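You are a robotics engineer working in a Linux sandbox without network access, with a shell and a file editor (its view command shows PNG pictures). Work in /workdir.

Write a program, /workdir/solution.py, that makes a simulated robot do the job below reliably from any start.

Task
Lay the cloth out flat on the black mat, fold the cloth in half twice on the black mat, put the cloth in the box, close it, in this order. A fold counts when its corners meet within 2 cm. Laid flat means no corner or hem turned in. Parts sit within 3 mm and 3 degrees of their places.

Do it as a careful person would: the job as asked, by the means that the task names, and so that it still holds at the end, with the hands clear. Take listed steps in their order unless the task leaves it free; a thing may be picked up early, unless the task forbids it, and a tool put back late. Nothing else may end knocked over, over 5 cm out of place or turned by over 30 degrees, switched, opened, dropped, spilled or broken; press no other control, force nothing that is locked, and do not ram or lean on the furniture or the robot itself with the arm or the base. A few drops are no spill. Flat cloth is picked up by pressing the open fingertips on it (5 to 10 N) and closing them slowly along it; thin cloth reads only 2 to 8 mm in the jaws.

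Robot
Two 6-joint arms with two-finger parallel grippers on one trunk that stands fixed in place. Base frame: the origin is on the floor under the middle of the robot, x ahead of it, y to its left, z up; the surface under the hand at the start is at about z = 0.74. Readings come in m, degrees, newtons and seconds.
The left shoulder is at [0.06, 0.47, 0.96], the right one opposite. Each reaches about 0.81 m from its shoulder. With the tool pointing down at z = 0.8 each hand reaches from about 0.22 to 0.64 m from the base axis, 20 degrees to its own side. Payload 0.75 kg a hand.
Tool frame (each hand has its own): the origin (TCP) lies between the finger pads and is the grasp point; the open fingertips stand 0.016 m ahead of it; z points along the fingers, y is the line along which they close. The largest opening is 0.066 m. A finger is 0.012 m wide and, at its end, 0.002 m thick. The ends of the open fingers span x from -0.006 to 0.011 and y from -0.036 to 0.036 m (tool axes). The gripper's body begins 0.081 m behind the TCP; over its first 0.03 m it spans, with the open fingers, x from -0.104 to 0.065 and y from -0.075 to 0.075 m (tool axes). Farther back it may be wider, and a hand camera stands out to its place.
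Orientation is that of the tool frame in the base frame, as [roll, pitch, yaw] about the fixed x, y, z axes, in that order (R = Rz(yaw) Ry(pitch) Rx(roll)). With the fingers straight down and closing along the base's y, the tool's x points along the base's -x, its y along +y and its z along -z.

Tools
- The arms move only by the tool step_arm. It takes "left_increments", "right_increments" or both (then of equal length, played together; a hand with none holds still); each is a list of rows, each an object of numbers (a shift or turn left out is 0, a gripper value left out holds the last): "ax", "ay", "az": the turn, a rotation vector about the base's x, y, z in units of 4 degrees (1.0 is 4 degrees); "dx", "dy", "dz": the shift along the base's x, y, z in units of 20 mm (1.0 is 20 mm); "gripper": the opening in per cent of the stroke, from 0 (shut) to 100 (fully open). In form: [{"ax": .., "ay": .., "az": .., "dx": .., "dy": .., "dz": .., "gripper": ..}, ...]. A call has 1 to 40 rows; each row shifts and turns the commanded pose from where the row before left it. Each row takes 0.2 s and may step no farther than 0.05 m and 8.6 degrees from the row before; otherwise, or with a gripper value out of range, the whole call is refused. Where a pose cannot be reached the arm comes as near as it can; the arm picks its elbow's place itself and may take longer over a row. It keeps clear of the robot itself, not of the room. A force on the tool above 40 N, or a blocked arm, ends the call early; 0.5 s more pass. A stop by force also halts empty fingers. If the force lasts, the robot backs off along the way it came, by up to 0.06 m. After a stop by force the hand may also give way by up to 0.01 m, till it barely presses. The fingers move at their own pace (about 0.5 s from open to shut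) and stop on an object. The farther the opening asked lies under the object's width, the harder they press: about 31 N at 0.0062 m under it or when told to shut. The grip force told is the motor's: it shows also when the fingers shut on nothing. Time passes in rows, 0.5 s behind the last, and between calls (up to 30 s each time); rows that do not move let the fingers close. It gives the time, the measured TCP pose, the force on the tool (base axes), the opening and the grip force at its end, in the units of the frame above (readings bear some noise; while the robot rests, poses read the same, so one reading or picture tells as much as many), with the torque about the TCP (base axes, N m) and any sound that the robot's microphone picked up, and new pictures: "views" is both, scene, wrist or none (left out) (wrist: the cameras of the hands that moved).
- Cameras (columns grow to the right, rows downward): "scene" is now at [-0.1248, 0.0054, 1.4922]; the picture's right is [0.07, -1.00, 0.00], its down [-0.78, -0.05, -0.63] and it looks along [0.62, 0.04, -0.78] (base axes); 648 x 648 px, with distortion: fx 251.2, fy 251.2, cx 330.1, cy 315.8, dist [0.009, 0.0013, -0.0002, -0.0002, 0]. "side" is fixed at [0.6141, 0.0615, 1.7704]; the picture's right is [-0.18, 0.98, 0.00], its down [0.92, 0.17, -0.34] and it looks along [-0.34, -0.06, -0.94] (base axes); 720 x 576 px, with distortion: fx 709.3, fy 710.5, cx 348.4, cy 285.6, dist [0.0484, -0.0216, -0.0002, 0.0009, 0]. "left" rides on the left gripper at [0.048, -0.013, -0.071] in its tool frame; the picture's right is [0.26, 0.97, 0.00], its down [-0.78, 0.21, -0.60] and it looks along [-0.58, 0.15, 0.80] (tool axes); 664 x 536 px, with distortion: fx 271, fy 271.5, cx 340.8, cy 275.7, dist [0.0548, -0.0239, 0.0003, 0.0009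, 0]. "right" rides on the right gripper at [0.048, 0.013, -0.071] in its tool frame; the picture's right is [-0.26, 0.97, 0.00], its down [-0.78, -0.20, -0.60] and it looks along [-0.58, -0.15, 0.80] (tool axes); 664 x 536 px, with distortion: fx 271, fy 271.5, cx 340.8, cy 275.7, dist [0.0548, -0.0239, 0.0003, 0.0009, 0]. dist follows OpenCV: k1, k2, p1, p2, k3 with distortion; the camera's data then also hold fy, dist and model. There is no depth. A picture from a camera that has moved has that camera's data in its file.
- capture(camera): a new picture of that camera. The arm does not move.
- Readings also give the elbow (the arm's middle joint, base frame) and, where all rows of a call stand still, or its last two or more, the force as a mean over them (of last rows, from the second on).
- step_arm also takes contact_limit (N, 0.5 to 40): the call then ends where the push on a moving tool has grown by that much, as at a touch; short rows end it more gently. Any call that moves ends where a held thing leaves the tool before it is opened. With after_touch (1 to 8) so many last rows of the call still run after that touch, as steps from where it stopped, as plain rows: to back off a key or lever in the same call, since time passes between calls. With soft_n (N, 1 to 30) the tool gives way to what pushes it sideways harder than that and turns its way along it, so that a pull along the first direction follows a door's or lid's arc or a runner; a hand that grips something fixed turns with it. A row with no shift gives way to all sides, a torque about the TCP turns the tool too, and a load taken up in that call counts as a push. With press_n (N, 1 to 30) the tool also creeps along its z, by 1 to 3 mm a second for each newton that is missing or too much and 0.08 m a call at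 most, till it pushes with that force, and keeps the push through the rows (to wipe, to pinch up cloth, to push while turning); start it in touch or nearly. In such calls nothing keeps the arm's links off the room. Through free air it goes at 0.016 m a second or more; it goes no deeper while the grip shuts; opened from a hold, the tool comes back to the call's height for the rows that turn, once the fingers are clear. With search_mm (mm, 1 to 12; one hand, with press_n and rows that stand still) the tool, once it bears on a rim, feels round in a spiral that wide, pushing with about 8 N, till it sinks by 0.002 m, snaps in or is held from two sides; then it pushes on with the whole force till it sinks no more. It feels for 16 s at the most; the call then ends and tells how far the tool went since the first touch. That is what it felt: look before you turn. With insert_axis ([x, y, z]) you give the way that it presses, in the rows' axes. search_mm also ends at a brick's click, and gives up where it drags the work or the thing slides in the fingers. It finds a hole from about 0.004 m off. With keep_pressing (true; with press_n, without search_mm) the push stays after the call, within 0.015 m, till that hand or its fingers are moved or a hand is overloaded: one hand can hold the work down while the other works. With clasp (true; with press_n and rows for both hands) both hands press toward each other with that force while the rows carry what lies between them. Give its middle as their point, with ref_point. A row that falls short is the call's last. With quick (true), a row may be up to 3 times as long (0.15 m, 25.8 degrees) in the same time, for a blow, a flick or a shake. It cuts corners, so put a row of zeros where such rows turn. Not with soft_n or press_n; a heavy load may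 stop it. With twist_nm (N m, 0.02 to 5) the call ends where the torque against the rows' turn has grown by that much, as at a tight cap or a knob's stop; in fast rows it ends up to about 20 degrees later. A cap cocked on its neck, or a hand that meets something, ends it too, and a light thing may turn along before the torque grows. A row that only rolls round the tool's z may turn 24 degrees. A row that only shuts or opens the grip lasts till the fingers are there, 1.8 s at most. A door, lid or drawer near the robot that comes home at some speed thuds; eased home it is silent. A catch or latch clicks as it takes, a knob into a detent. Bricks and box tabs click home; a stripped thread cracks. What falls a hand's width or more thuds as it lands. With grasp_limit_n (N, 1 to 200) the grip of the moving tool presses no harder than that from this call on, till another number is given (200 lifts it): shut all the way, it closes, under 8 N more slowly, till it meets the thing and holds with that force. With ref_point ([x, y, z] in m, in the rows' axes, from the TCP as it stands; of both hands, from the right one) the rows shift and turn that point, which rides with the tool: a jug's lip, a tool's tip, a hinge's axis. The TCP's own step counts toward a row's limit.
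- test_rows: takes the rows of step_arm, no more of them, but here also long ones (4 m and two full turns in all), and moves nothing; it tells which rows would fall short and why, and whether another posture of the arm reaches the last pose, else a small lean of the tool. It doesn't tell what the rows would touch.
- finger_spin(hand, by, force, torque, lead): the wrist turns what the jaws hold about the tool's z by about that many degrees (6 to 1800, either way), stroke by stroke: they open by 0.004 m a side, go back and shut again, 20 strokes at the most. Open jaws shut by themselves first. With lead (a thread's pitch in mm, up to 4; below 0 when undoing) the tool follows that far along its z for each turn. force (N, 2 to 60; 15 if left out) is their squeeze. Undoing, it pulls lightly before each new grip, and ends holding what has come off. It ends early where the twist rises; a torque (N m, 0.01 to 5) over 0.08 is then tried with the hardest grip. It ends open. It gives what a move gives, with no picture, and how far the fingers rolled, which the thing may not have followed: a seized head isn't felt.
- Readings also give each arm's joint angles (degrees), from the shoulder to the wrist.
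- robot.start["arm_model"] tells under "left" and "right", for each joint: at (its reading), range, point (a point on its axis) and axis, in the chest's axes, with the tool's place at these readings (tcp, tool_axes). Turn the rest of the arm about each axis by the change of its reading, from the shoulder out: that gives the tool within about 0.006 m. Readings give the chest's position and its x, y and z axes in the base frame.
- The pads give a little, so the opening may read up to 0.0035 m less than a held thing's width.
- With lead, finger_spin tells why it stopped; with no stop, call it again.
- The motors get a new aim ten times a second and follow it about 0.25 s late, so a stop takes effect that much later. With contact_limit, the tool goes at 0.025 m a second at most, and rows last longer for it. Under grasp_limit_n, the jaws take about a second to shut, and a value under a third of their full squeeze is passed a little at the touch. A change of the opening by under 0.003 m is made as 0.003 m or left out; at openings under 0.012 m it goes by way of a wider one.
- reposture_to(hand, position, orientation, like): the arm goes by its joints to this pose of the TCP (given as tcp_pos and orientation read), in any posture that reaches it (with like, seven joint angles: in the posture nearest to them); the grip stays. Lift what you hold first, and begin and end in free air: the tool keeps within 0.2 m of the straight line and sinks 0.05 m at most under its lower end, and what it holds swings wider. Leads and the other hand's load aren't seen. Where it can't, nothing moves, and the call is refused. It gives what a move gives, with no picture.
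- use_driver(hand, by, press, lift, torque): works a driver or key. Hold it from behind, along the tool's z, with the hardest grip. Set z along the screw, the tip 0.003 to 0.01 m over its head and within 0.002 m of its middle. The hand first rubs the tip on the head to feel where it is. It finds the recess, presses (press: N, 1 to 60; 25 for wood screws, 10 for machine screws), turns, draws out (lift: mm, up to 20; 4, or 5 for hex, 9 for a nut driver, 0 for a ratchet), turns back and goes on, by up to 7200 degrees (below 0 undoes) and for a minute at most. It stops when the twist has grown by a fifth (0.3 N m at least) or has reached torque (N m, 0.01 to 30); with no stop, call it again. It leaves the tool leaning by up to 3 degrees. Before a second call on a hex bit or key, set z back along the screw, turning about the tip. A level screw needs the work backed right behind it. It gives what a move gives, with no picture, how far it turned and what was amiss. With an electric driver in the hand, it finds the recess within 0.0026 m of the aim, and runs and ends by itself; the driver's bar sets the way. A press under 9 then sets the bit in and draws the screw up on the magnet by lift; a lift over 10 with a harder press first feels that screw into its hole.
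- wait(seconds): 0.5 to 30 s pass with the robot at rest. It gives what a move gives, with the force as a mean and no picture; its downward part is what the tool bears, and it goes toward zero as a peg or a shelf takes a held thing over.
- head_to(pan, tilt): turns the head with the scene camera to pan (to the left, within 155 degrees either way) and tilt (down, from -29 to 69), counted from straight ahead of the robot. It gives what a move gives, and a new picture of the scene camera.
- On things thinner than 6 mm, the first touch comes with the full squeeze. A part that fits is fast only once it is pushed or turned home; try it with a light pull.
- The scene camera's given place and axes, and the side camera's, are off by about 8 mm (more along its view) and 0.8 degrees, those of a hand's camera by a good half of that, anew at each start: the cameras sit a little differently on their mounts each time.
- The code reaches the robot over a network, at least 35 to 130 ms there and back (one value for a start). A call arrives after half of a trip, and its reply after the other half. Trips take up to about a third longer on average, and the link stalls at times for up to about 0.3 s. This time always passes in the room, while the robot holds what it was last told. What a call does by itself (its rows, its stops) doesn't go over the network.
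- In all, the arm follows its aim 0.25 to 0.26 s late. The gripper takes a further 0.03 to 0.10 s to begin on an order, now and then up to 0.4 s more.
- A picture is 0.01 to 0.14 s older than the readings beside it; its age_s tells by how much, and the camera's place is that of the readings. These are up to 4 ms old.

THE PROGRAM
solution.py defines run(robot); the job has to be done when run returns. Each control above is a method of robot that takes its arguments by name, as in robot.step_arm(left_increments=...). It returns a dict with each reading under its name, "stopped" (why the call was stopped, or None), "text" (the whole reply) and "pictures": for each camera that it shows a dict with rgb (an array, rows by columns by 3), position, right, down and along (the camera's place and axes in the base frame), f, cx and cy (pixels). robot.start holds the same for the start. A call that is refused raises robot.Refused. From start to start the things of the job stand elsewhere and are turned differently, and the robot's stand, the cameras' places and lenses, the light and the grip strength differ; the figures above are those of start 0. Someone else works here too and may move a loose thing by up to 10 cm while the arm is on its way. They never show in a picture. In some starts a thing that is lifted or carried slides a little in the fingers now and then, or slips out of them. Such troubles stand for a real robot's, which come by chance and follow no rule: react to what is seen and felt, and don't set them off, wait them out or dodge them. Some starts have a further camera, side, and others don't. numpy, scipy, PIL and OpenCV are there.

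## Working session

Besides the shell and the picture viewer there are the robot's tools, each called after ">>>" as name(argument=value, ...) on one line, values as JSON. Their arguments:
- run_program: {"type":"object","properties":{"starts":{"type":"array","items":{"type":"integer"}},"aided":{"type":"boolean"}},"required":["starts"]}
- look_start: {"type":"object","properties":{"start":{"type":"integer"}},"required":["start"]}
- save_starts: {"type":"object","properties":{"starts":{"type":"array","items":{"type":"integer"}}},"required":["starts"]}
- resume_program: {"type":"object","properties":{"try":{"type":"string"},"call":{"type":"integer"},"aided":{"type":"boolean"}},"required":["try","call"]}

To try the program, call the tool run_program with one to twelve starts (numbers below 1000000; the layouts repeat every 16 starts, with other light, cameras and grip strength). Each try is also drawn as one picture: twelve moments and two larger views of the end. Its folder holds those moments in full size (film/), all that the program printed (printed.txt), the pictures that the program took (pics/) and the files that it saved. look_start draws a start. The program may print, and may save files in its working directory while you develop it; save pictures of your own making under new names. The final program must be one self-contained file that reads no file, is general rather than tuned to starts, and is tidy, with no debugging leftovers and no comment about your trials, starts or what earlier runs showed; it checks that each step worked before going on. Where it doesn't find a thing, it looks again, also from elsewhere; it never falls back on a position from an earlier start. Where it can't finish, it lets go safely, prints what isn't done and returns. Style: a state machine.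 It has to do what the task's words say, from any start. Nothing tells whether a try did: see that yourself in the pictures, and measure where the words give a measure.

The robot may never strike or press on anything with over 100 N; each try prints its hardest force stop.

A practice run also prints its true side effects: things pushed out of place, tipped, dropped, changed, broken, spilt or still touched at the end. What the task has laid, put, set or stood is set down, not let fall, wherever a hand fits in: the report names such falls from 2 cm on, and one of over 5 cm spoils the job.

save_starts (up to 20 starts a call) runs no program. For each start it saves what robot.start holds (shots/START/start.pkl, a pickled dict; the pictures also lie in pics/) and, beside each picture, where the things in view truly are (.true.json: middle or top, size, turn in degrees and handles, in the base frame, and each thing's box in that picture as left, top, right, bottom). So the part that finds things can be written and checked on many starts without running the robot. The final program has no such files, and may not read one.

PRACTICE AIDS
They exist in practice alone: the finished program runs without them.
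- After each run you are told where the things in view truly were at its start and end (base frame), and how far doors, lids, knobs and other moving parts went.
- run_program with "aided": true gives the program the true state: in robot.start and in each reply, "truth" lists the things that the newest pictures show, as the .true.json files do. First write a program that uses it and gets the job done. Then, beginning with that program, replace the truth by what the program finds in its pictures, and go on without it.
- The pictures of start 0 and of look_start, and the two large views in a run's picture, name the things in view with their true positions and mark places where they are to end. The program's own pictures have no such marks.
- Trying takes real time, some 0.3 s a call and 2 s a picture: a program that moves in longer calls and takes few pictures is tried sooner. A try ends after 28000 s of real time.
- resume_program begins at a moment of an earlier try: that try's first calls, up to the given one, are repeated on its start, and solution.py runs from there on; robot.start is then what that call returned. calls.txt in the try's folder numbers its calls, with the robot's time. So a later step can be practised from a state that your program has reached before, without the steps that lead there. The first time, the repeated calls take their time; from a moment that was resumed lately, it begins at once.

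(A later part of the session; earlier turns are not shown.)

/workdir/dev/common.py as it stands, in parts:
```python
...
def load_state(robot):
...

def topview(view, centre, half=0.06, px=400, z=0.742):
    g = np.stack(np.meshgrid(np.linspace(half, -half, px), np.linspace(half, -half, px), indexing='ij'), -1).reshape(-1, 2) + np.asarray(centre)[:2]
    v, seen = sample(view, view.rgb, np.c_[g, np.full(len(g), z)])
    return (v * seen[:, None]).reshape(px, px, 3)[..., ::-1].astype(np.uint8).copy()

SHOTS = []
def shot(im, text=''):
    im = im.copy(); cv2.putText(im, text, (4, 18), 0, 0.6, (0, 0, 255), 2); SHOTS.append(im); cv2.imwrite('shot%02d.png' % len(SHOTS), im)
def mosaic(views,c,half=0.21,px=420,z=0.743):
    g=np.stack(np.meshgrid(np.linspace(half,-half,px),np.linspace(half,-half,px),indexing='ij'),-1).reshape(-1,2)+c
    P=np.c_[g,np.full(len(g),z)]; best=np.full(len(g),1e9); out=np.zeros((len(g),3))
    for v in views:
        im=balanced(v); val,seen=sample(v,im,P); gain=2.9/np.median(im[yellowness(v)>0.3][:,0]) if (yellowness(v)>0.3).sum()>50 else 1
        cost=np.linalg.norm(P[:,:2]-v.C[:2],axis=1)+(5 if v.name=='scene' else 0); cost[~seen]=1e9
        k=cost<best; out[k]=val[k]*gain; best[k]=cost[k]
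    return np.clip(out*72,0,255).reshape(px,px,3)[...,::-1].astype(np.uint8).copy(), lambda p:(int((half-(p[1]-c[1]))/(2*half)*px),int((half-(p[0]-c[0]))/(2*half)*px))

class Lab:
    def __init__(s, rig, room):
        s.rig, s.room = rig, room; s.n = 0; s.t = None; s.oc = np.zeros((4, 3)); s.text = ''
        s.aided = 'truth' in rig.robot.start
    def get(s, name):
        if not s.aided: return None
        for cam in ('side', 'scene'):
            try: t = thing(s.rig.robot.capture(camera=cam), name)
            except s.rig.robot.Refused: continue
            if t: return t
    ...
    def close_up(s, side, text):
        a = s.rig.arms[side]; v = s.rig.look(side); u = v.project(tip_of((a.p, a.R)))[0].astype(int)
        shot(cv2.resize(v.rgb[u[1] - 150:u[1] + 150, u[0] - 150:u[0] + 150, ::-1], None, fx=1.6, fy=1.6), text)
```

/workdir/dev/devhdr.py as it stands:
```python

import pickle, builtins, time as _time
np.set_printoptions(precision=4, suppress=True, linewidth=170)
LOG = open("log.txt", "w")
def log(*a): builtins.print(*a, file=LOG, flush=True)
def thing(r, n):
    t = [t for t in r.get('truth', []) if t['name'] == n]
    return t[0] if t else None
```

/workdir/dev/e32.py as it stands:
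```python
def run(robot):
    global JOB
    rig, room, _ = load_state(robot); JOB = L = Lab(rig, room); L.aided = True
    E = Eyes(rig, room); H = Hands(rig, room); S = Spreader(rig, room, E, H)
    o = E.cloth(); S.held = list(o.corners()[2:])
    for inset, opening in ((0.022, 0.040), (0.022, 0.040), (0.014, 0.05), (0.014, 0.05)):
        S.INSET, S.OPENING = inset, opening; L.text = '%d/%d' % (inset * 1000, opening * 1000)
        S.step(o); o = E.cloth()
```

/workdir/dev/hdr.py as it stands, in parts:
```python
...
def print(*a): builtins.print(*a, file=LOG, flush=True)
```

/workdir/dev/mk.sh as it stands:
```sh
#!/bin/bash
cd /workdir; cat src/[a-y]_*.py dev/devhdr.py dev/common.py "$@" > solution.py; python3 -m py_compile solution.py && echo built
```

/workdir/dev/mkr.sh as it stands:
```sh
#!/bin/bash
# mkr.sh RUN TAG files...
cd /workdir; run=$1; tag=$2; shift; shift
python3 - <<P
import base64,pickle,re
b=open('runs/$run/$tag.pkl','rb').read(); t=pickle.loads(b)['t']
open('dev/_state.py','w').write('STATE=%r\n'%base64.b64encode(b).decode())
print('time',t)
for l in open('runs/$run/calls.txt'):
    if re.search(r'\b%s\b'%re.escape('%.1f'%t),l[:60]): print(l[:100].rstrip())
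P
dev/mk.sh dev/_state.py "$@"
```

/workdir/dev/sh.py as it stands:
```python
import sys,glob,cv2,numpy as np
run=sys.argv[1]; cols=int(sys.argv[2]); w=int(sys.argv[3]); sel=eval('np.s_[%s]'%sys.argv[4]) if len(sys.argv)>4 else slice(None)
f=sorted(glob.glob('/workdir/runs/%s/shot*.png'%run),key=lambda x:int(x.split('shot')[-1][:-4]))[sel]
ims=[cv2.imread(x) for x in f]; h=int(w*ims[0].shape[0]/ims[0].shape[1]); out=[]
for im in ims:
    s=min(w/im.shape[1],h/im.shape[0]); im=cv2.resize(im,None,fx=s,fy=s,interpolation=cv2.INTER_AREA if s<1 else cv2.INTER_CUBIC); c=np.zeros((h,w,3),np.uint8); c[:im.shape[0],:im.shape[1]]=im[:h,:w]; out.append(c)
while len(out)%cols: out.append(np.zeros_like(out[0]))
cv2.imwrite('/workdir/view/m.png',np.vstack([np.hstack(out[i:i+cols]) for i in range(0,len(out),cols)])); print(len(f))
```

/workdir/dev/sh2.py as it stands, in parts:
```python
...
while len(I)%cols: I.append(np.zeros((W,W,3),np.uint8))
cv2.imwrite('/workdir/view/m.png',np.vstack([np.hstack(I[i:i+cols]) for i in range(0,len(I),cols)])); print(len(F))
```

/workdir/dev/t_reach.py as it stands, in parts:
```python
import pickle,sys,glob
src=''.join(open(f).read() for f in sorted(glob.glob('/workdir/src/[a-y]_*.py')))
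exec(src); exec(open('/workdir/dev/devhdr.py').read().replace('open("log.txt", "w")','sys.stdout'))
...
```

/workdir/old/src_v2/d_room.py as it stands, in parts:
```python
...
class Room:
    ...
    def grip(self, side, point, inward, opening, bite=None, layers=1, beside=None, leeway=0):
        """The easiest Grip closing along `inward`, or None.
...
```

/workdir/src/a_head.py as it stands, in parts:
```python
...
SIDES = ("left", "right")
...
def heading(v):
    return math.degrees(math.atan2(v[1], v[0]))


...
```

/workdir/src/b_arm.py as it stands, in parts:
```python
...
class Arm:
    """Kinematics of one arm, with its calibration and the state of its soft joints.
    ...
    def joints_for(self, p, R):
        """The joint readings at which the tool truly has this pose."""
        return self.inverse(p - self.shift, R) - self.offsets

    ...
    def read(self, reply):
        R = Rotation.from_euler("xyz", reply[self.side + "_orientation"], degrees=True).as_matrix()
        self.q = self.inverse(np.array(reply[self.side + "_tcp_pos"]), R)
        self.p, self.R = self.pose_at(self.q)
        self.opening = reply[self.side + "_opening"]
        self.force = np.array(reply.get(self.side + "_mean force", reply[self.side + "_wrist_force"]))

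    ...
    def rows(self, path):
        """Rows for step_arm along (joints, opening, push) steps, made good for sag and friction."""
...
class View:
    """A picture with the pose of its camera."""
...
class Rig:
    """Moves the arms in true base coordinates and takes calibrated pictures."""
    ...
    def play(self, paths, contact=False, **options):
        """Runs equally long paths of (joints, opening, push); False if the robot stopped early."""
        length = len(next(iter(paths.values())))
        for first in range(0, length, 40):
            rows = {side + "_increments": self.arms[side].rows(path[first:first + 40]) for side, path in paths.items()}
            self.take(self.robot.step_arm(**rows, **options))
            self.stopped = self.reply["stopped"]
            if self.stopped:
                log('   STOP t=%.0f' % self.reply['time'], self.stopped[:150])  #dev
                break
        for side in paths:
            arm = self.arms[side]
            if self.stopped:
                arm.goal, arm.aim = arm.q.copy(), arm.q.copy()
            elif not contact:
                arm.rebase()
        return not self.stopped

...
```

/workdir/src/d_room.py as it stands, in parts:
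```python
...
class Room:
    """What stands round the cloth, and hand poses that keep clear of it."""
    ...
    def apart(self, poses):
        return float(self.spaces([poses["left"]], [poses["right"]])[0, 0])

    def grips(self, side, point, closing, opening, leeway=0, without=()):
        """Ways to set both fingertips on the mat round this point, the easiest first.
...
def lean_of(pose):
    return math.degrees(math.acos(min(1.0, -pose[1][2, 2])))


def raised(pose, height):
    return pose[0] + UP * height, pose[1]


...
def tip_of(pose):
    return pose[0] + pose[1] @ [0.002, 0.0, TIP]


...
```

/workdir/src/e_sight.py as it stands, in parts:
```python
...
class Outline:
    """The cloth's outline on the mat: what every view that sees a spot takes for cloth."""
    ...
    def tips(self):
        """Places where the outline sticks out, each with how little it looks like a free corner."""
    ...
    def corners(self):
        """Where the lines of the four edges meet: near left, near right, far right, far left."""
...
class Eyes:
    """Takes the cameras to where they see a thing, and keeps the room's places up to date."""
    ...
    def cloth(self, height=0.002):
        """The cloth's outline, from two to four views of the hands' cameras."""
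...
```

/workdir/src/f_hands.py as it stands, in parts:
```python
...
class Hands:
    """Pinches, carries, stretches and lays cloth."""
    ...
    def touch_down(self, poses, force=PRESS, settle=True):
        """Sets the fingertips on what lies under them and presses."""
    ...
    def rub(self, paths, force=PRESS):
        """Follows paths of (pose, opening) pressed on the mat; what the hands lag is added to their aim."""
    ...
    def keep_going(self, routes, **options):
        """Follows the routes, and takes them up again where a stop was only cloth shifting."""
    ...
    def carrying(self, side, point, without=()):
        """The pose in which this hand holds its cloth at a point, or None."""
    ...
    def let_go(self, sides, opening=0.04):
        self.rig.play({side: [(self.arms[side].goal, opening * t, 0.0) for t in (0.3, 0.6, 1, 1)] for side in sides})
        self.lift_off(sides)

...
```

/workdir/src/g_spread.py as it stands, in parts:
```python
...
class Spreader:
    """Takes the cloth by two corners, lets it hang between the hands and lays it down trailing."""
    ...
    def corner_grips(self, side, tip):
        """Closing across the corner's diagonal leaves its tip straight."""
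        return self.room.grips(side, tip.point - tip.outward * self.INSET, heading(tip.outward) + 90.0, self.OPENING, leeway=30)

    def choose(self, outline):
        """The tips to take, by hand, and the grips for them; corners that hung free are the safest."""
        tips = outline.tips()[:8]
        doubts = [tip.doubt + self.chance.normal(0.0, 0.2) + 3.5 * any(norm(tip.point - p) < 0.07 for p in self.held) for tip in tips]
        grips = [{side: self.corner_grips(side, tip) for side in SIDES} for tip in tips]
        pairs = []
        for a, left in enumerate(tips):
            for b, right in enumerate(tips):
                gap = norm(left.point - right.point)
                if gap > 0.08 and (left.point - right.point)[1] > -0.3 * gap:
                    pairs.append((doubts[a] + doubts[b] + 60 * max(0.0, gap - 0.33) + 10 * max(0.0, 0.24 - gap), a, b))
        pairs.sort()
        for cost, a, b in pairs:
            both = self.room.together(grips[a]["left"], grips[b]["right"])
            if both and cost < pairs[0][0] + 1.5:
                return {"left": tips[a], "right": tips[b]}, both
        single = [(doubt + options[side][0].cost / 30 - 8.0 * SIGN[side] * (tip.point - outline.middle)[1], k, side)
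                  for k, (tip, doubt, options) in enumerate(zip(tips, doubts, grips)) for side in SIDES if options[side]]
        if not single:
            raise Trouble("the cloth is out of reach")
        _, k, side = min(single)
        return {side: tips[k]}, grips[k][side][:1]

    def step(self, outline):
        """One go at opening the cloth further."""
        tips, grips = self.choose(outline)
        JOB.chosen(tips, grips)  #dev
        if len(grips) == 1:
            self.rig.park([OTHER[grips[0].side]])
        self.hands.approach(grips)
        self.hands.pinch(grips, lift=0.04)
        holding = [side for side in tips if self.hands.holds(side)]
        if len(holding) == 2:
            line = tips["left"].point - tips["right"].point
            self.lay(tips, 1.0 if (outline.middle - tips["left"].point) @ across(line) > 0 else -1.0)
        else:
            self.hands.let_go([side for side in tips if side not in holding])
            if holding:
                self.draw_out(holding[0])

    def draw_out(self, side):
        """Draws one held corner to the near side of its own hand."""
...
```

```bash
cd /workdir; cat > dev/off.py <<'P'
import sys,glob,os,pickle,io,builtins
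src=''.join(open(f).read() for f in sorted(glob.glob('/workdir/src/[a-y]_*.py')))
exec(src)
np.set_printoptions(precision=4, suppress=True, linewidth=170)
log=print
def mkview(d):
    v=View.__new__(View); v.__dict__.update(d); return v
def load(f):
    d=pickle.load(open(f,'rb')); d['views']=[mkview(v) for v in d['views']]; return d
def thing(r, n):
    t = [t for t in r.get('truth', []) if t['name'] == n]
    return t[0] if t else None
def state(f):
    st=pickle.load(open(f,'rb')); rig=Rig.__new__(Rig); rig.arms={}; rig.scene_error=st['scene']; rig.stopped=None
    for s,d in st['arms'].items():
        a=Arm.__new__(Arm); a.__dict__.update(d); rig.arms[s]=a
    room=Room(rig); room.places=st['places']; return rig,room
_c=open('/workdir/dev/common.py').read()
exec(_c[_c.index('def topview'):_c.index('SHOTS = []')]); exec(_c[_c.index('def mosaic'):_c.index('class Lab')])
def grid(ims,cols,out='/workdir/view/m.png'):
    ims=list(ims)
    while len(ims)%cols: ims.append(np.zeros_like(ims[0]))
    cv2.imwrite(out,np.vstack([np.hstack(ims[i:i+cols]) for i in range(0,len(ims),cols)]))
P
cat > /tmp/a.py <<'P'
exec(open('/workdir/dev/off.py').read())
rig,room=state('/workdir/runs/035_start7/flat.pkl'); d=load('/workdir/runs/052_start7/snap01.pkl'); o=Outline(d['views'])
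S=Spreader(rig,room,None,None)
print(o.corners())
for t in o.tips()[:8]: print(t.point,round(heading(t.outward)),round(t.doubt,1),[[(round(g.closing),round(lean_of(g.pose))) for g in S.corner_grips(k,t)[:2]] for k in SIDES])
P
python3 /tmp/a.py
```

```text
[[ 0.2697  0.0178]
 [ 0.2819 -0.2962]
 [ 0.5952 -0.2883]
 [ 0.5869  0.0287]]
[ 0.5982 -0.2827] -35 1.0 [[], [(55, 0), (235, 0)]]
[ 0.2832 -0.2944] -131 1.1 [[], [(139, 0), (139, 6)]]
[0.585  0.0256] 46 1.5 [[], [(136, 42), (121, 42)]]
[0.2879 0.0138] 127 6.3 [[(37, 0), (37, 6)], [(217, 0), (37, 0)]]
```

```bash
cd /workdir; python3 - <<'P'
s=open('src/g_spread.py').read()
s=s.replace("pairs[0][0] + 1.5","pairs[0][0] + 4.0")
s=s.replace('''            self.hands.let_go([side for side in tips if side not in holding])
            if holding:
                self.draw_out(holding[0])''','''            for side in set(tips) - set(holding):
                self.hands.let_go([side])
            for side in holding:
                self.draw_out(side)''')
open('src/g_spread.py','w').write(s)
P
dev/mkr.sh 035_start7 flat dev/e32.py
```

```text
time 451.8
270 451.8 s step_arm
271 451.8 s capture
built
```

>>> resume_program(try="035_start7", call=271, aided=true)

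```text
start 7: the program ran to its end; ended at 638 s after 118 calls; force stops 0; side effects: none; picture: runs/053_start7/film.png
truly, at the start (base frame, m): cloth middle [0.44, -0.002, 0.765], its own corners [[0.339, 0.046, 0.741], [0.424, -0.017, 0.741], [0.452, -0.08, 0.758], [0.436, 0.087, 0.741]], 22% lying open; black mat top [0.483, -0.02, 0.74], turned -90.0 degrees; box top [0.452, 0.231, 0.744], turned 157.0 degrees; cloth box middle [0.452, 0.231, 0.77], turned 157.0 degrees; box lid middle [0.443, -0.403, 0.759], turned -180.0 degrees
truly, at the end (base frame, m): cloth middle [0.41, -0.01, 0.745], its own corners [[0.539, 0.154, 0.743], [0.261, 0.132, 0.741], [0.269, -0.17, 0.741], [0.556, -0.134, 0.741]], 86% lying open; black mat top [0.483, -0.02, 0.74], turned -90.0 degrees; box top [0.41, 0.386, 0.744], turned 158.0 degrees; cloth box middle [0.41, 0.386, 0.77], turned 158.0 degrees; box lid middle [0.358, -0.471, 0.759], turned -180.0 degrees
```

```bash
cd /workdir; dev/lg runs/053_start7/log.txt; python3 dev/sh.py 053_start7 3 480
```

```text
TRUTH look 1 t=462 open 1.0 top 0.755 sides [306, 295, 310, 311] max 441 [[0.583, 0.026, 0.749], [0.288, 0.015, 0.741], [0.281, -0.295, 0.741], [0.591, -0.28, 0.754]]
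CHOSEN [('left', 'c1/1mm', (6.1)), ('right', 'c2/3mm', (1.2))] [(33, 0, 0), (141, 0, 1)]
 STOP t=472 stopped in row 3 (left hand): the held thing left the tool; the commanded pose is now the measured one
 PINCH {'left': (0.0, 0), 'right': (0.0019, 0)}
TRUTH look 2 22/40 t=500 open 0.79 top 0.782 sides [308, 304, 182, 282] max 393 [[0.569, 0.014, 0.748], [0.267, -0.017, 0.741], [0.281, -0.197, 0.767], [0.546, -0.293, 0.752]]
CHOSEN [('left', 'c1/3mm', (3.4)), ('right', 'c0/2mm', (2.4))] [(50, 0, 2), (135, 36, 36)]
 STOP t=522 stopped in row 4 (left hand): the held thing left the tool; the commanded pose is now the measured one
 stop stopped in row 4 (left hand): the held thing left the tool; [0.0, 0.0022]
 PINCH {'left': (0.0, 0), 'right': (0.0022, 36)}
 STOP t=533 stopped in row 6 (right hand): the arm was blocked (hand on the other arm); the commanded pose is now the measured one
TRUTH look 3 22/40 t=543 open 0.52 top 0.786 sides [162, 201, 186, 287] max 358 [[0.452, -0.132, 0.776], [0.317, 0.013, 0.741], [0.294, -0.17, 0.767], [0.572, -0.238, 0.751]]
CHOSEN [('left', 'c1/2mm', (1.1)), ('right', 'c3/5mm', (1.5))] [(37, 0, 1), (53, 0, 4)]
 STOP t=554 stopped in row 3 (right hand): the held thing left the tool; the commanded pose is now the measured one
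 PINCH {'left': (0.0012, 0), 'right': (0.0017, 0)}
SPAN 0.298 [0.0005, 0.0017]
TRUTH look 4 14/50 t=584 open 0.41 top 0.809 sides [193, 216, 295, 303] max 303 [[0.418, -0.03, 0.804], [0.551, 0.128, 0.741], [0.291, -0.011, 0.741], [0.561, -0.149, 0.752]]
CHOSEN [('left', 'c1/11mm', (1.7)), ('right', 'c2/2mm', (1.1))] [(-65, 12, 20), (93, 0, 4)]
 STOP t=599 stopped in row 4 (right hand): the held thing left the tool; the commanded pose is now the measured one
 PINCH {'left': (0.0019, 12), 'right': (0.0019, 0)}
SPAN 0.29 [0.0019, 0.0019]
TRUTH look 5 14/50 t=638 open 0.86 top 0.766 sides [289, 279, 302, 289] max 422 [[0.539, 0.154, 0.743], [0.261, 0.132, 0.741], [0.269, -0.17, 0.741], [0.556, -0.134, 0.741]]
5
```

View /workdir/view/m.png

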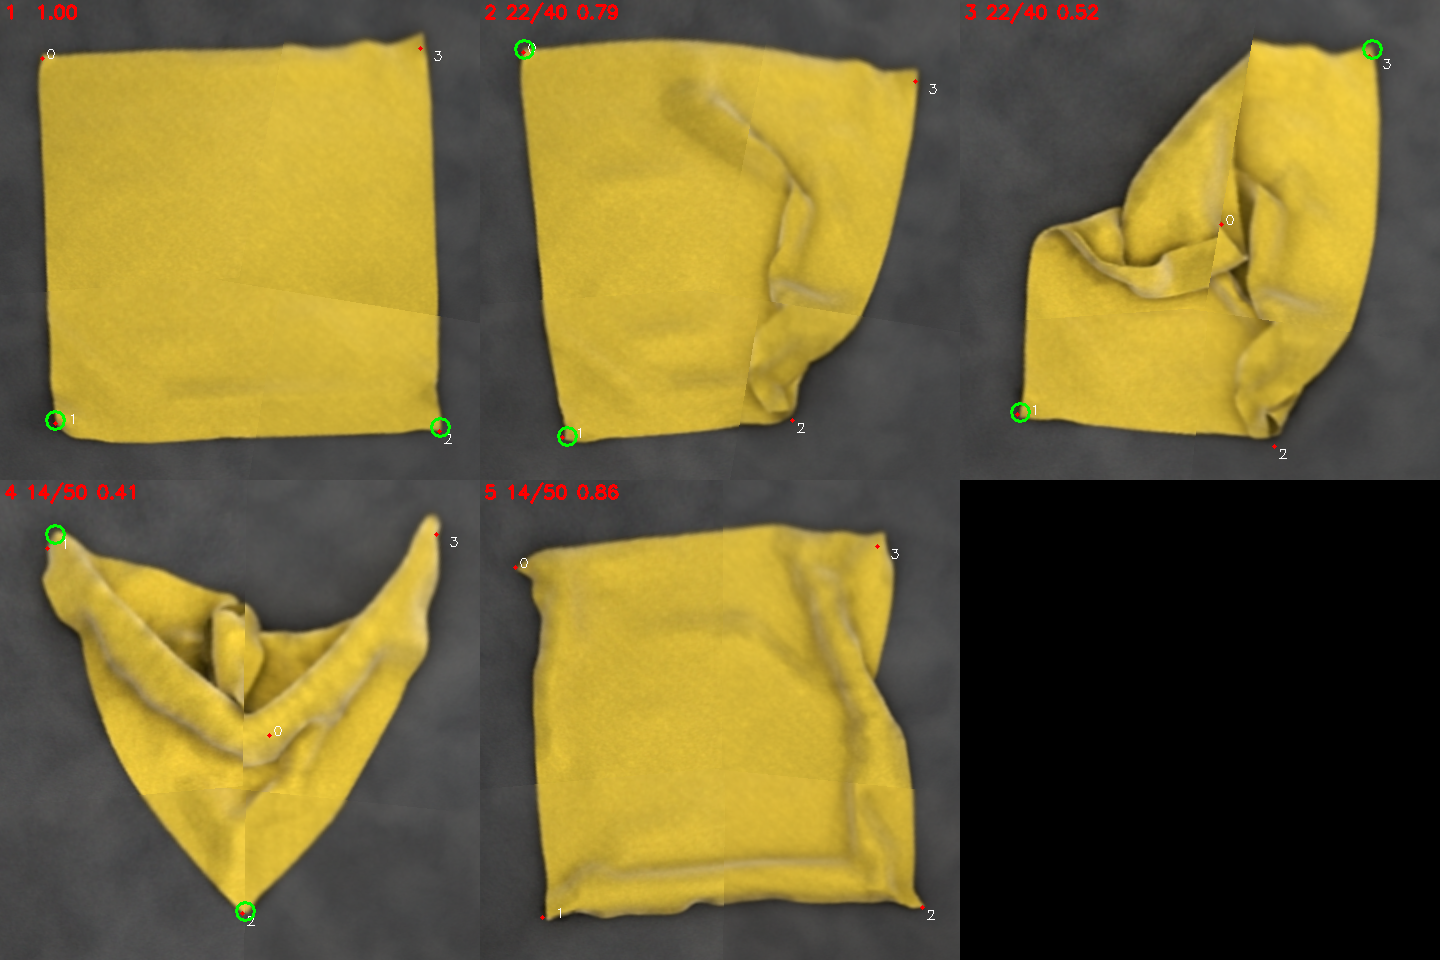

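```bash
cd /workdir; awk '$2>512 && $2<545' runs/053_start7/calls.txt | cut -c1-200; ls runs/053_start7/film; cat runs/053_start7/printed.txt | head
```

```text
314 513.1 s step_arm
315 519.2 s step_arm
316 520.2 s step_arm
317 522.0 s step_arm
318 523.1 s step_arm
319 524.7 s step_arm
320 525.8 s step_arm
321 526.6 s step_arm
322 529.5 s step_arm
323 530.9 s step_arm
324 533.0 s step_arm
325 537.1 s step_arm
326 537.2 s capture
327 540.8 s step_arm
328 540.9 s capture
329 541.0 s capture
330 542.7 s step_arm
331 542.8 s capture
332 542.9 s capture
333 543.1 s capture
00_452s.png
01_456s.png
02_481s.png
03_494s.png
04_522s.png
05_537s.png
06_537s.png
07_566s.png
08_579s.png
09_611s.png
10_633s.png
11_638s.png
```

View /workdir/runs/053_start7/film.png

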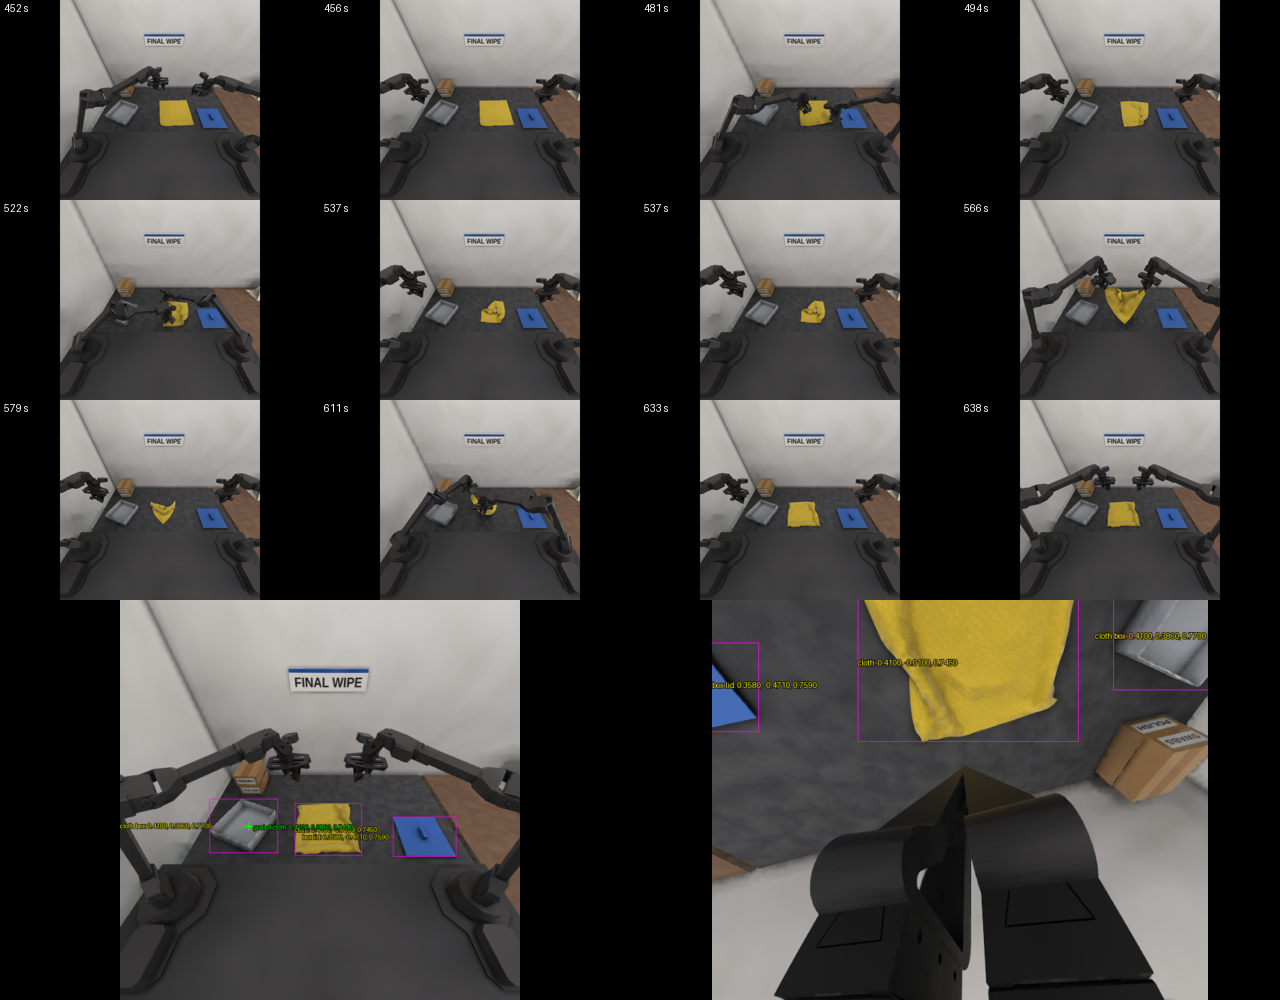

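```bash
cd /workdir; python3 - <<'P'
s=open('src/b_arm.py').read()
s=s.replace('''            self.stopped = self.reply["stopped"]
''','''            self.stopped = self.reply["stopped"]
            trace_call(self, rows)  #dev
''')
open('src/b_arm.py','w').write(s)
P
cat >> dev/devhdr.py <<'P'
import sys
TRACE = open("trace.txt", "w")
def trace_call(rig, rows):
    f = sys._getframe(2); names = []
    while f and f.f_code.co_name != 'run' and len(names) < 6: names.append(f.f_code.co_name); f = f.f_back
    builtins.print('%.1f' % rig.reply['time'], len(next(iter(rows.values()))), '<'.join(names), *['%s %s o%.4f f%s' % (k[0], tip_of((a.p, a.R)).round(3), a.opening, a.force.round()) for k, a in rig.arms.items() if k + '_increments' in rows], rig.stopped or '', file=TRACE, flush=True)
P
cat > /tmp/a.py <<'P'
exec(open('/workdir/dev/off.py').read())
rig,room=state('/workdir/runs/035_start7/flat.pkl'); d=load('/workdir/runs/053_start7/snap02.pkl'); o=Outline(d['views'])
S=Spreader(rig,room,None,None); tips,g=S.choose(o)
print([(x.side,x.closing,lean_of(x.pose),tip_of(x.pose)) for x in g], room.apart({x.side:x.pose for x in g}))
H=Hands(rig,room); H.closing={x.side:x.closing for x in g}
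for p in ([0.555,0,0.86],[0.3,-0.18,0.8],[0.3,-0.18,0.755]):
    q=H.carrying('right',np.array(p)); print(p,lean_of(q),rig.arms['right'].joints_for(*q))
P
python3 /tmp/a.py; sed -n 300,325p runs/053_start7/calls.txt | tr '\n' ';'
```

```text
[('left', 50.00638252067269, 0.0, array([ 0.2846, -0.0347,  0.74  ])), ('right', 134.50523907391585, 36.000000000000014, array([ 0.5559, -0.0023,  0.7441]))] 0.04044018804587617
[0.555, 0, 0.86] 27.00000000000001 [43.9854 70.5212 21.265  -1.3764 61.3518  0.6126]
[0.3, -0.18, 0.8] 0.0 [ 50.8528  31.9456 101.4461  -1.3316  46.7463   7.4682]
[0.3, -0.18, 0.755] 0.0 [ 50.8528  38.1957 102.4351  -1.3316  39.5072   7.4682]
300 498.5 s step_arm;301 498.5 s capture;302 498.6 s capture;303 500.4 s step_arm;304 500.4 s capture;305 500.5 s capture;306 500.8 s capture;307 504.6 s step_arm;308 506.1 s step_arm;309 507.5 s step_arm;310 508.5 s step_arm;311 509.8 s step_arm;312 510.8 s step_arm;313 511.7 s step_arm;314 513.1 s step_arm;315 519.2 s step_arm;316 520.2 s step_arm;317 522.0 s step_arm;318 523.1 s step_arm;319 524.7 s step_arm;320 525.8 s step_arm;321 526.6 s step_arm;322 529.5 s step_arm;323 530.9 s step_arm;324 533.0 s step_arm;325 537.1 s step_arm;
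```

```bash
cd /workdir; cat > dev/e33.py <<'P'
def run(robot):
    global JOB
    rig, room, _ = load_state(robot); JOB = L = Lab(rig, room); L.aided = True
    E = Eyes(rig, room); H = Hands(rig, room); S = Spreader(rig, room, E, H)
    def pinch(self, grips, lift=0.03):
        self.closing.update({grip.side: grip.closing for grip in grips})
        self.touch_down({grip.side: grip.pose for grip in grips})
        for g in grips: L.close_up(g.side, 'down')
        o = np.linspace(grips[0].opening, 0.0, 9)
        for part in (o[:5], o[4:]):
            self.rub({grip.side: [(grip.pose, x) for x in part] for grip in grips})
            for g in grips: L.close_up(g.side, '%.4f' % rig.arms[g.side].opening)
        self.keep_going({grip.side: [raised(grip.pose, lift)] for grip in grips}, step=0.01)
        for g in grips: L.close_up(g.side, 'up')
        log('  PINCH', {g.side: (self.arms[g.side].opening, round(lean_of(g.pose))) for g in grips})
    Hands.pinch = pinch
    o = E.cloth(); S.step(o); o = E.cloth()
P
dev/mkr.sh 035_start7 flat dev/e33.py
```

```text
time 451.8
270 451.8 s step_arm
271 451.8 s capture
built
```

>>> resume_program(try="053_start7", call=306, aided=true)

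```text
start 7: the program ran to its end; ended at 557 s after 46 calls; force stops 0; side effects: none; picture: runs/054_start7/film.png
truly, at the start (base frame, m): cloth middle [0.44, -0.002, 0.765], its own corners [[0.339, 0.046, 0.741], [0.424, -0.017, 0.741], [0.452, -0.08, 0.758], [0.436, 0.087, 0.741]], 22% lying open; black mat top [0.483, -0.02, 0.74], turned -90.0 degrees; box top [0.452, 0.231, 0.744], turned 157.0 degrees; cloth box middle [0.452, 0.231, 0.77], turned 157.0 degrees; box lid middle [0.443, -0.403, 0.759], turned -180.0 degrees
truly, at the end (base frame, m): cloth middle [0.381, -0.16, 0.755], its own corners [[0.285, -0.181, 0.779], [0.317, 0.01, 0.741], [0.294, -0.168, 0.742], [0.527, -0.27, 0.741]], 34% lying open; black mat top [0.483, -0.02, 0.74], turned -90.0 degrees; box top [0.41, 0.386, 0.744], turned 158.0 degrees; cloth box middle [0.41, 0.386, 0.77], turned 158.0 degrees; box lid middle [0.358, -0.471, 0.759], turned -180.0 degrees
```

```bash
cd /workdir; dev/lg runs/054_start7/log.txt; W=220 dev/lg runs/054_start7/trace.txt; python3 dev/sh.py 054_start7 5 380
```

```text
TRUTH look 1 t=511 open 0.79 top 0.782 sides [308, 304, 182, 282] max 393 [[0.569, 0.014, 0.748], [0.267, -0.017, 0.741], [0.281, -0.197, 0.767], [0.546, -0.293, 0.752]]
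CHOSEN [('left', 'c1/2mm', (3.1)), ('right', 'c0/1mm', (1.7))] [(49, 0, 2), (137, 36, 36)]
 STOP t=524 stopped in row 3 (left hand): the held thing left the tool; the commanded pose is now the measured one
 PINCH {'left': (0.0, 0), 'right': (0.0017, 36)}
TRUTH look 2 t=556 open 0.34 top 0.796 sides [261, 197, 179, 254] max 350 [[0.285, -0.181, 0.779], [0.317, 0.01, 0.741], [0.294, -0.168, 0.742], [0.527, -0.27, 0.741]]
505.3 14 swing<park<lookouts<cloth l [0.309 0.417 1.008] o0.0000 f[ 5. -2. 1.] r [ 0.308 -0.421 1.008] o0.0000 f[4. 2. 2.] 
509.2 16 swing<views_from<cloth l [ 0.278 -0.029 1.05 ] o0.0000 f[-4. 9. -5.] r [ 0.243 -0.254 1.046] o0.0000 f[3. 3. 3.] 
511.1 6 swing<views_from<cloth l [ 0.409 -0.006 1.036] o0.0000 f[-6. 8. -3.] r [ 0.366 -0.255 1.025] o0.0000 f[-4. -2. -2.] 
515.3 13 swing<approach<step l [ 0.226 -0.042 0.872] o0.0401 f[ 0. -1. 1.] r [0.609 0. 0.877] o0.0401 f[-3. -2. 1.] 
516.9 5 follow<go<approach<step l [ 0.283 -0.034 0.811] o0.0401 f[-4. 8. 1.] r [ 0.555 -0.004 0.806] o0.0401 f[10. 9. -2.] 
518.2 4 follow<go<settle<touch_down<pinch<step l [ 0.284 -0.034 0.754] o0.0401 f[ 1. -2. 2.] r [ 0.556 -0. 0.767] o0.0401 f[-6. -5. 3.] 
519.3 2 follow<go<settle<touch_down<pinch<step l [ 0.286 -0.033 0.754] o0.0401 f[-1. 2. -2.] r [ 0.555 -0.001 0.757] o0.0401 f[-9. -8. 2.] 
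520.6 4 follow<go<touch_down<pinch<step l [ 0.285 -0.035 0.741] o0.0401 f[ 1. -2. 2.] r [ 0.556 -0.002 0.748] o0.0401 f[2. 2. 3.] 
521.6 2 touch_down<pinch<step l [ 0.285 -0.035 0.74 ] o0.0401 f[ 4. -4. 18.] r [ 0.556 -0.002 0.748] o0.0398 f[ 6. 6. 16.] 
522.5 2 touch_down<pinch<step l [ 0.285 -0.035 0.74 ] o0.0401 f[-3. 8. 15.] r [ 0.556 -0.002 0.748] o0.0398 f[ 5. 6. 14.] 
524.2 4 rub<pinch<step l [ 0.284 -0.035 0.74 ] o0.0252 f[-1. 3. 15.] r [ 0.558 -0.005 0.748] o0.0238 f[-2. -4. 12.] stopped in row 3 (left hand): the held thing left the tool; the commanded pose is now the measured one
525.6 2 rub<pinch<step l [ 0.285 -0.034 0.741] o0.0197 f[ 5. -9. -1.] r [ 0.556 -0.005 0.748] o0.0187 f[ 0. -1. 6.] 
526.6 2 rub<pinch<step l [ 0.285 -0.034 0.743] o0.0197 f[-1. 3. -3.] r [ 0.556 -0.005 0.748] o0.0182 f[-3. -5. 5.] 
529.1 4 rub<pinch<step l [ 0.283 -0.032 0.741] o0.0000 f[ 4. -9. -0.] r [ 0.553 -0.005 0.748] o0.0017 f[ 7. 7. -0.] 
530.1 2 rub<pinch<step l [ 0.285 -0.036 0.744] o0.0000 f[-4. 10. 2.] r [ 0.555 -0.004 0.748] o0.0017 f[-7. -8. 5.] 
531.8 5 follow<keep_going<pinch<step l [ 0.285 -0.036 0.787] o0.0000 f[ 1. -0. -4.] r [0.56 0.001 0.796] o0.0017 f[ 8. 8. -4.] 
533.9 4 let_go<step l [ 0.285 -0.036 0.788] o0.0401 f[ 1. -2. -3.] 
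535.7 6 follow<keep_going<lift_off<let_go<step l [ 0.287 -0.039 0.9 ] o0.0401 f[-0. -0. -3.] 
539.6 17 swing<park<draw_out<step l [0.307 0.42 1.01 ] o0.0401 f[ 5. -1. 2.] 
544.8 23 follow<keep_going<carry<draw_out<step r [ 0.3 -0.178 0.761] o0.0017 f[2. 1. 3.] 
546.5 4 let_go<draw_out<step r [ 0.299 -0.179 0.76 ] o0.0396 f[ 0. -0. 2.] 
548.3 6 follow<keep_going<lift_off<let_go<draw_out<step r [ 0.298 -0.178 0.87 ] o0.0396 f[-1. -0. -3.] 
550.9 10 swing<park<lookouts<cloth l [0.309 0.42 1. ] o0.0000 f[-0. -0. 3.] r [ 0.31 -0.42 1.006] o0.0000 f[5. 2. 1.] 
554.8 16 swing<views_from<cloth l [ 0.284 -0.022 1.054] o0.0000 f[-4. 9. -5.] r [ 0.251 -0.245 1.047] o0.0000 f[ 1. 1. -2.] 
556.5 5 swing<views_from<cloth l [ 0.389 -0.012 1.044] o0.0000 f[-6. 9. -4.] r [ 0.351 -0.241 1.034] o0.0000 f[-3. -3. -2.] 
10
```

View /workdir/view/m.png

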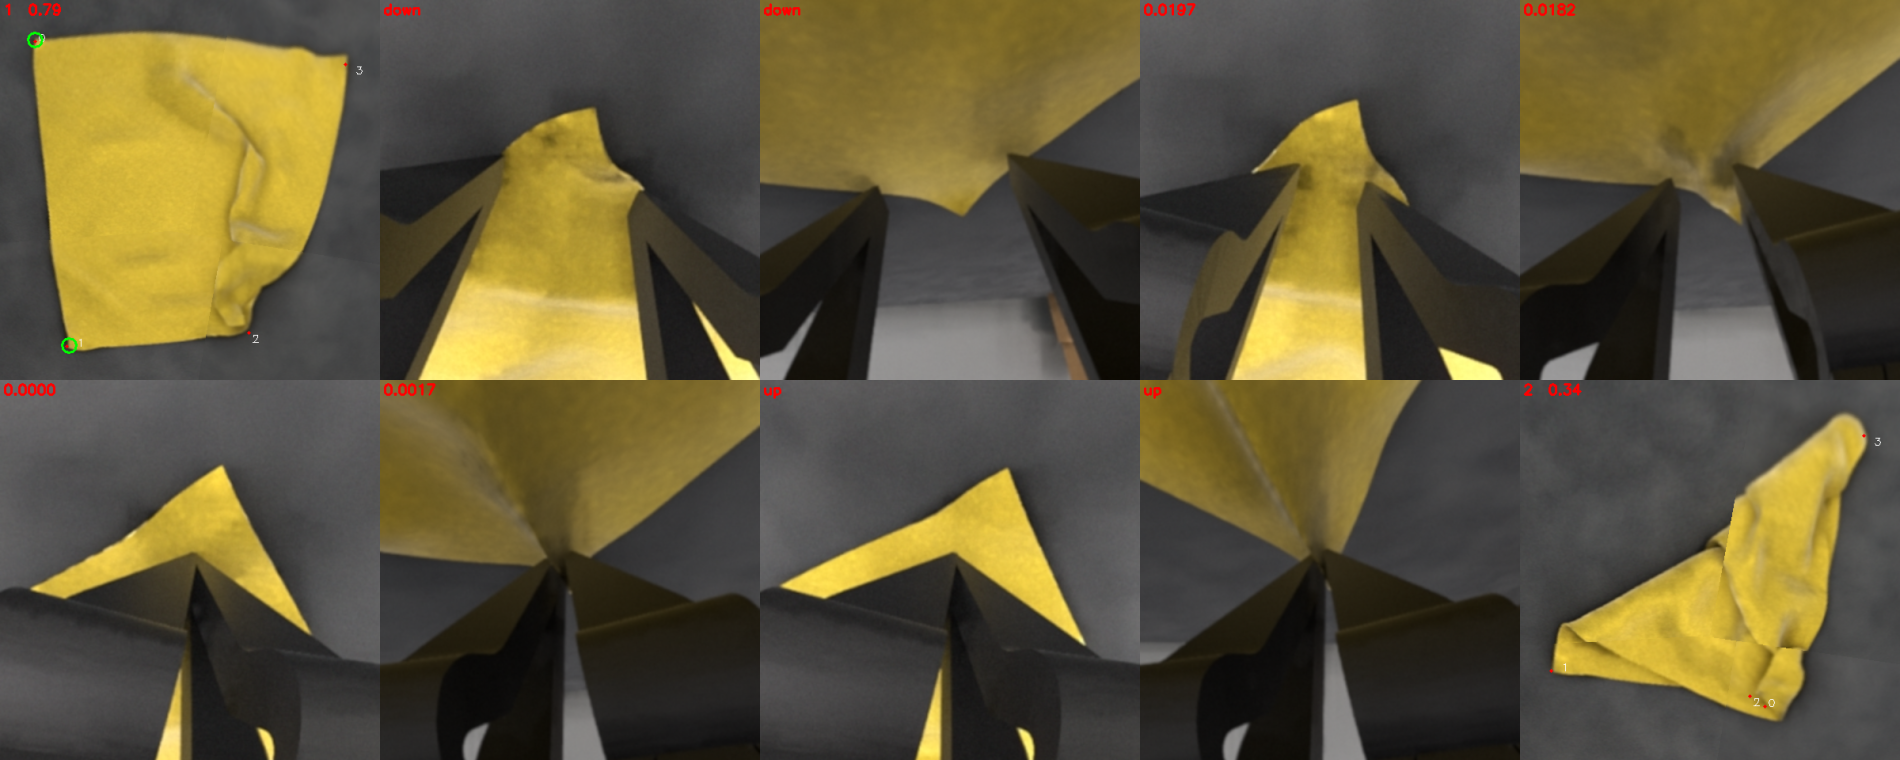

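```bash
cd /workdir; sed -n 306,352p runs/054_start7/calls.txt | tr '\n' ';'; echo; sed -n 262,300p runs/053_start7/calls.txt | tr '\n' ';'
```

```text
306 500.8 s capture;307 501.9 s wait;308 505.3 s step_arm;309 505.3 s capture;310 509.2 s step_arm;311 509.2 s capture;312 509.3 s capture;313 511.1 s step_arm;314 511.2 s capture;315 511.2 s capture;316 511.5 s capture;317 515.3 s step_arm;318 516.9 s step_arm;319 518.2 s step_arm;320 519.3 s step_arm;321 520.6 s step_arm;322 521.6 s step_arm;323 522.5 s step_arm;324 522.6 s capture;325 522.7 s capture;326 524.2 s step_arm;327 525.6 s step_arm;328 526.6 s step_arm;329 526.6 s capture;330 526.7 s capture;331 529.1 s step_arm;332 530.1 s step_arm;333 530.1 s capture;334 530.2 s capture;335 531.8 s step_arm;336 531.9 s capture;337 531.9 s capture;338 533.9 s step_arm;339 535.7 s step_arm;340 539.6 s step_arm;341 544.8 s step_arm;342 546.5 s step_arm;343 548.3 s step_arm;344 550.9 s step_arm;345 550.9 s capture;346 554.8 s step_arm;347 554.8 s capture;348 554.9 s capture;349 556.5 s step_arm;350 556.5 s capture;351 556.6 s capture;352 556.9 s capture;
262 442.9 s step_arm;263 444.4 s step_arm;264 444.5 s capture;265 446.4 s step_arm;266 446.5 s capture;267 450.1 s step_arm;268 450.1 s capture;269 450.2 s capture;270 451.8 s step_arm;271 451.8 s capture;272 452.9 s wait;273 456.3 s step_arm;274 456.3 s capture;275 460.2 s step_arm;276 460.2 s capture;277 460.3 s capture;278 462.1 s step_arm;279 462.2 s capture;280 462.2 s capture;281 462.5 s capture;282 465.0 s step_arm;283 466.3 s step_arm;284 467.7 s step_arm;285 469.1 s step_arm;286 470.0 s step_arm;287 471.6 s step_arm;288 473.0 s step_arm;289 475.2 s step_arm;290 476.2 s step_arm;291 477.9 s step_arm;292 479.3 s step_arm;293 481.1 s step_arm;294 484.8 s step_arm;295 488.2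 s step_arm;296 489.9 s step_arm;297 491.7 s step_arm;298 494.4 s step_arm;299 494.4 s capture;300 498.5 s step_arm;
```

```bash
cd /workdir; cat > solution.py <<'P'
def run(robot):
    print({k: v for k, v in robot.start.items() if k not in ('pictures', 'truth', 'arm_model')})
    robot.capture(camera='scene')
P
```

```text
(no output)
```

>>> resume_program(try="053_start7", call=321, aided=true)

```text
start 7: the program ran to its end; ended at 527 s after 1 calls; force stops 0; side effects: wipe cloth is still touched; picture: runs/055_start7/film.png
truly, at the start (base frame, m): cloth middle [0.44, -0.002, 0.765], its own corners [[0.339, 0.046, 0.741], [0.424, -0.017, 0.741], [0.452, -0.08, 0.758], [0.436, 0.087, 0.741]], 22% lying open; black mat top [0.483, -0.02, 0.74], turned -90.0 degrees; box top [0.452, 0.231, 0.744], turned 157.0 degrees; cloth box middle [0.452, 0.231, 0.77], turned 157.0 degrees; box lid middle [0.443, -0.403, 0.759], turned -180.0 degrees
truly, at the end (base frame, m): cloth middle [0.425, -0.132, 0.751], its own corners [[0.574, 0.016, 0.797], [0.279, -0.005, 0.741], [0.284, -0.197, 0.771], [0.553, -0.273, 0.755]], 72% lying open; black mat top [0.483, -0.02, 0.74], turned -90.0 degrees; box top [0.41, 0.386, 0.744], turned 158.0 degrees; cloth box middle [0.41, 0.386, 0.77], turned 158.0 degrees; box lid middle [0.358, -0.471, 0.759], turned -180.0 degrees
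{'stopped': None, 'text': "time: 526.6\nleft_tcp_pos: [0.2904, -0.0387, 0.8428]\nleft_orientation: [179.2, 1.0, 135.4]\nleft_wrist_force: [-0.9, 0.5, -4.0]\nleft_wrist_torque: [-0.16, -0.07, 0.0]\nleft_opening: 0.0401\nleft_grip_force: 0.2\nleft_joint angles: [66.0, 48.7, 0.0, 54.9, -1.2, 75.8, 21.7]\nleft_elbow: [0.1679, 0.2278, 1.1129]\nleft hand out of reach, approached as far as the arm can: row 1 (row 1: the arm would meet the other arm; short by 0.037 m and 2.0 degrees)\nright_tcp_pos: [0.552, -0.0021, 0.8072]\nright_orientation: [-179.5, 36.9, -135.4]\nright_wrist_force: [0.7, -0.1, -3.2]\nright_wrist_torque: [0.12, -0.15, -0.03]\nright_opening: 0.0022\nright_grip_force: 32.8\nright_joint angles: [43.5, 55.7, 0.0, 56.5, 0.2, 31.0, -1.1]\nright_elbow: [0.264, -0.2759, 1.0801]\nleft joints allow a turn about the tool's z of: [190.0, -10.0]\nchest position: [0.0001, 0.0001, 0.9599]\nchest axes: [[1.0, 0.0, 0.0], [0.0, 1.0, 0.0], [0.0, 0.0, 1.0]]\nhead pan, tilt: [0.0, 45.0]", 'time': 526.6, 'left_tcp_pos': [0.2904, -0.0387, 0.8428], 'left_orientation': [179.2, 1.0, 135.4], 'left_wrist_force': [-0.9, 0.5, -4.0], 'left_wrist_torque': [-0.16, -0.07, 0.0], 'left_opening': 0.0401, 'left_grip_force': 0.2, 'left_joint angles': [66.0, 48.7, 0.0, 54.9, -1.2, 75.8, 21.7], 'left_elbow': [0.1679, 0.2278, 1.1129], 'left hand out of reach, approached as far as the arm can': 'row 1 (row 1: the arm would meet the other arm; short by 0.037 m and 2.0 degrees)', 'right_tcp_pos': [0.552, -0.0021, 0.8072], 'right_orientation': [-179.5, 36.9, -135.4], 'right_wrist_force': [0.7, -0.1, -3.2], 'right_wrist_torque': [0.12, -0.15, -0.03], 'right_opening': 0.0022, 'right_grip_force': 32.8, 'right_joint angles': [43.5, 55.7, 0.0, 56.5, 0.2, 31.0, -1.1], 'right_elbow': [0.264, -0.2759, 1.0801], "left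 joints allow a turn about the tool's z of": [190.0, -10.0], 'chest position': [0.0001, 0.0001, 0.9599], 'chest axes': [[1.0, 0.0, 0.0], [0.0, 1.0, 0.0], [0.0, 0.0, 1.0]], 'head pan, tilt': [0.0, 45.0]}
```

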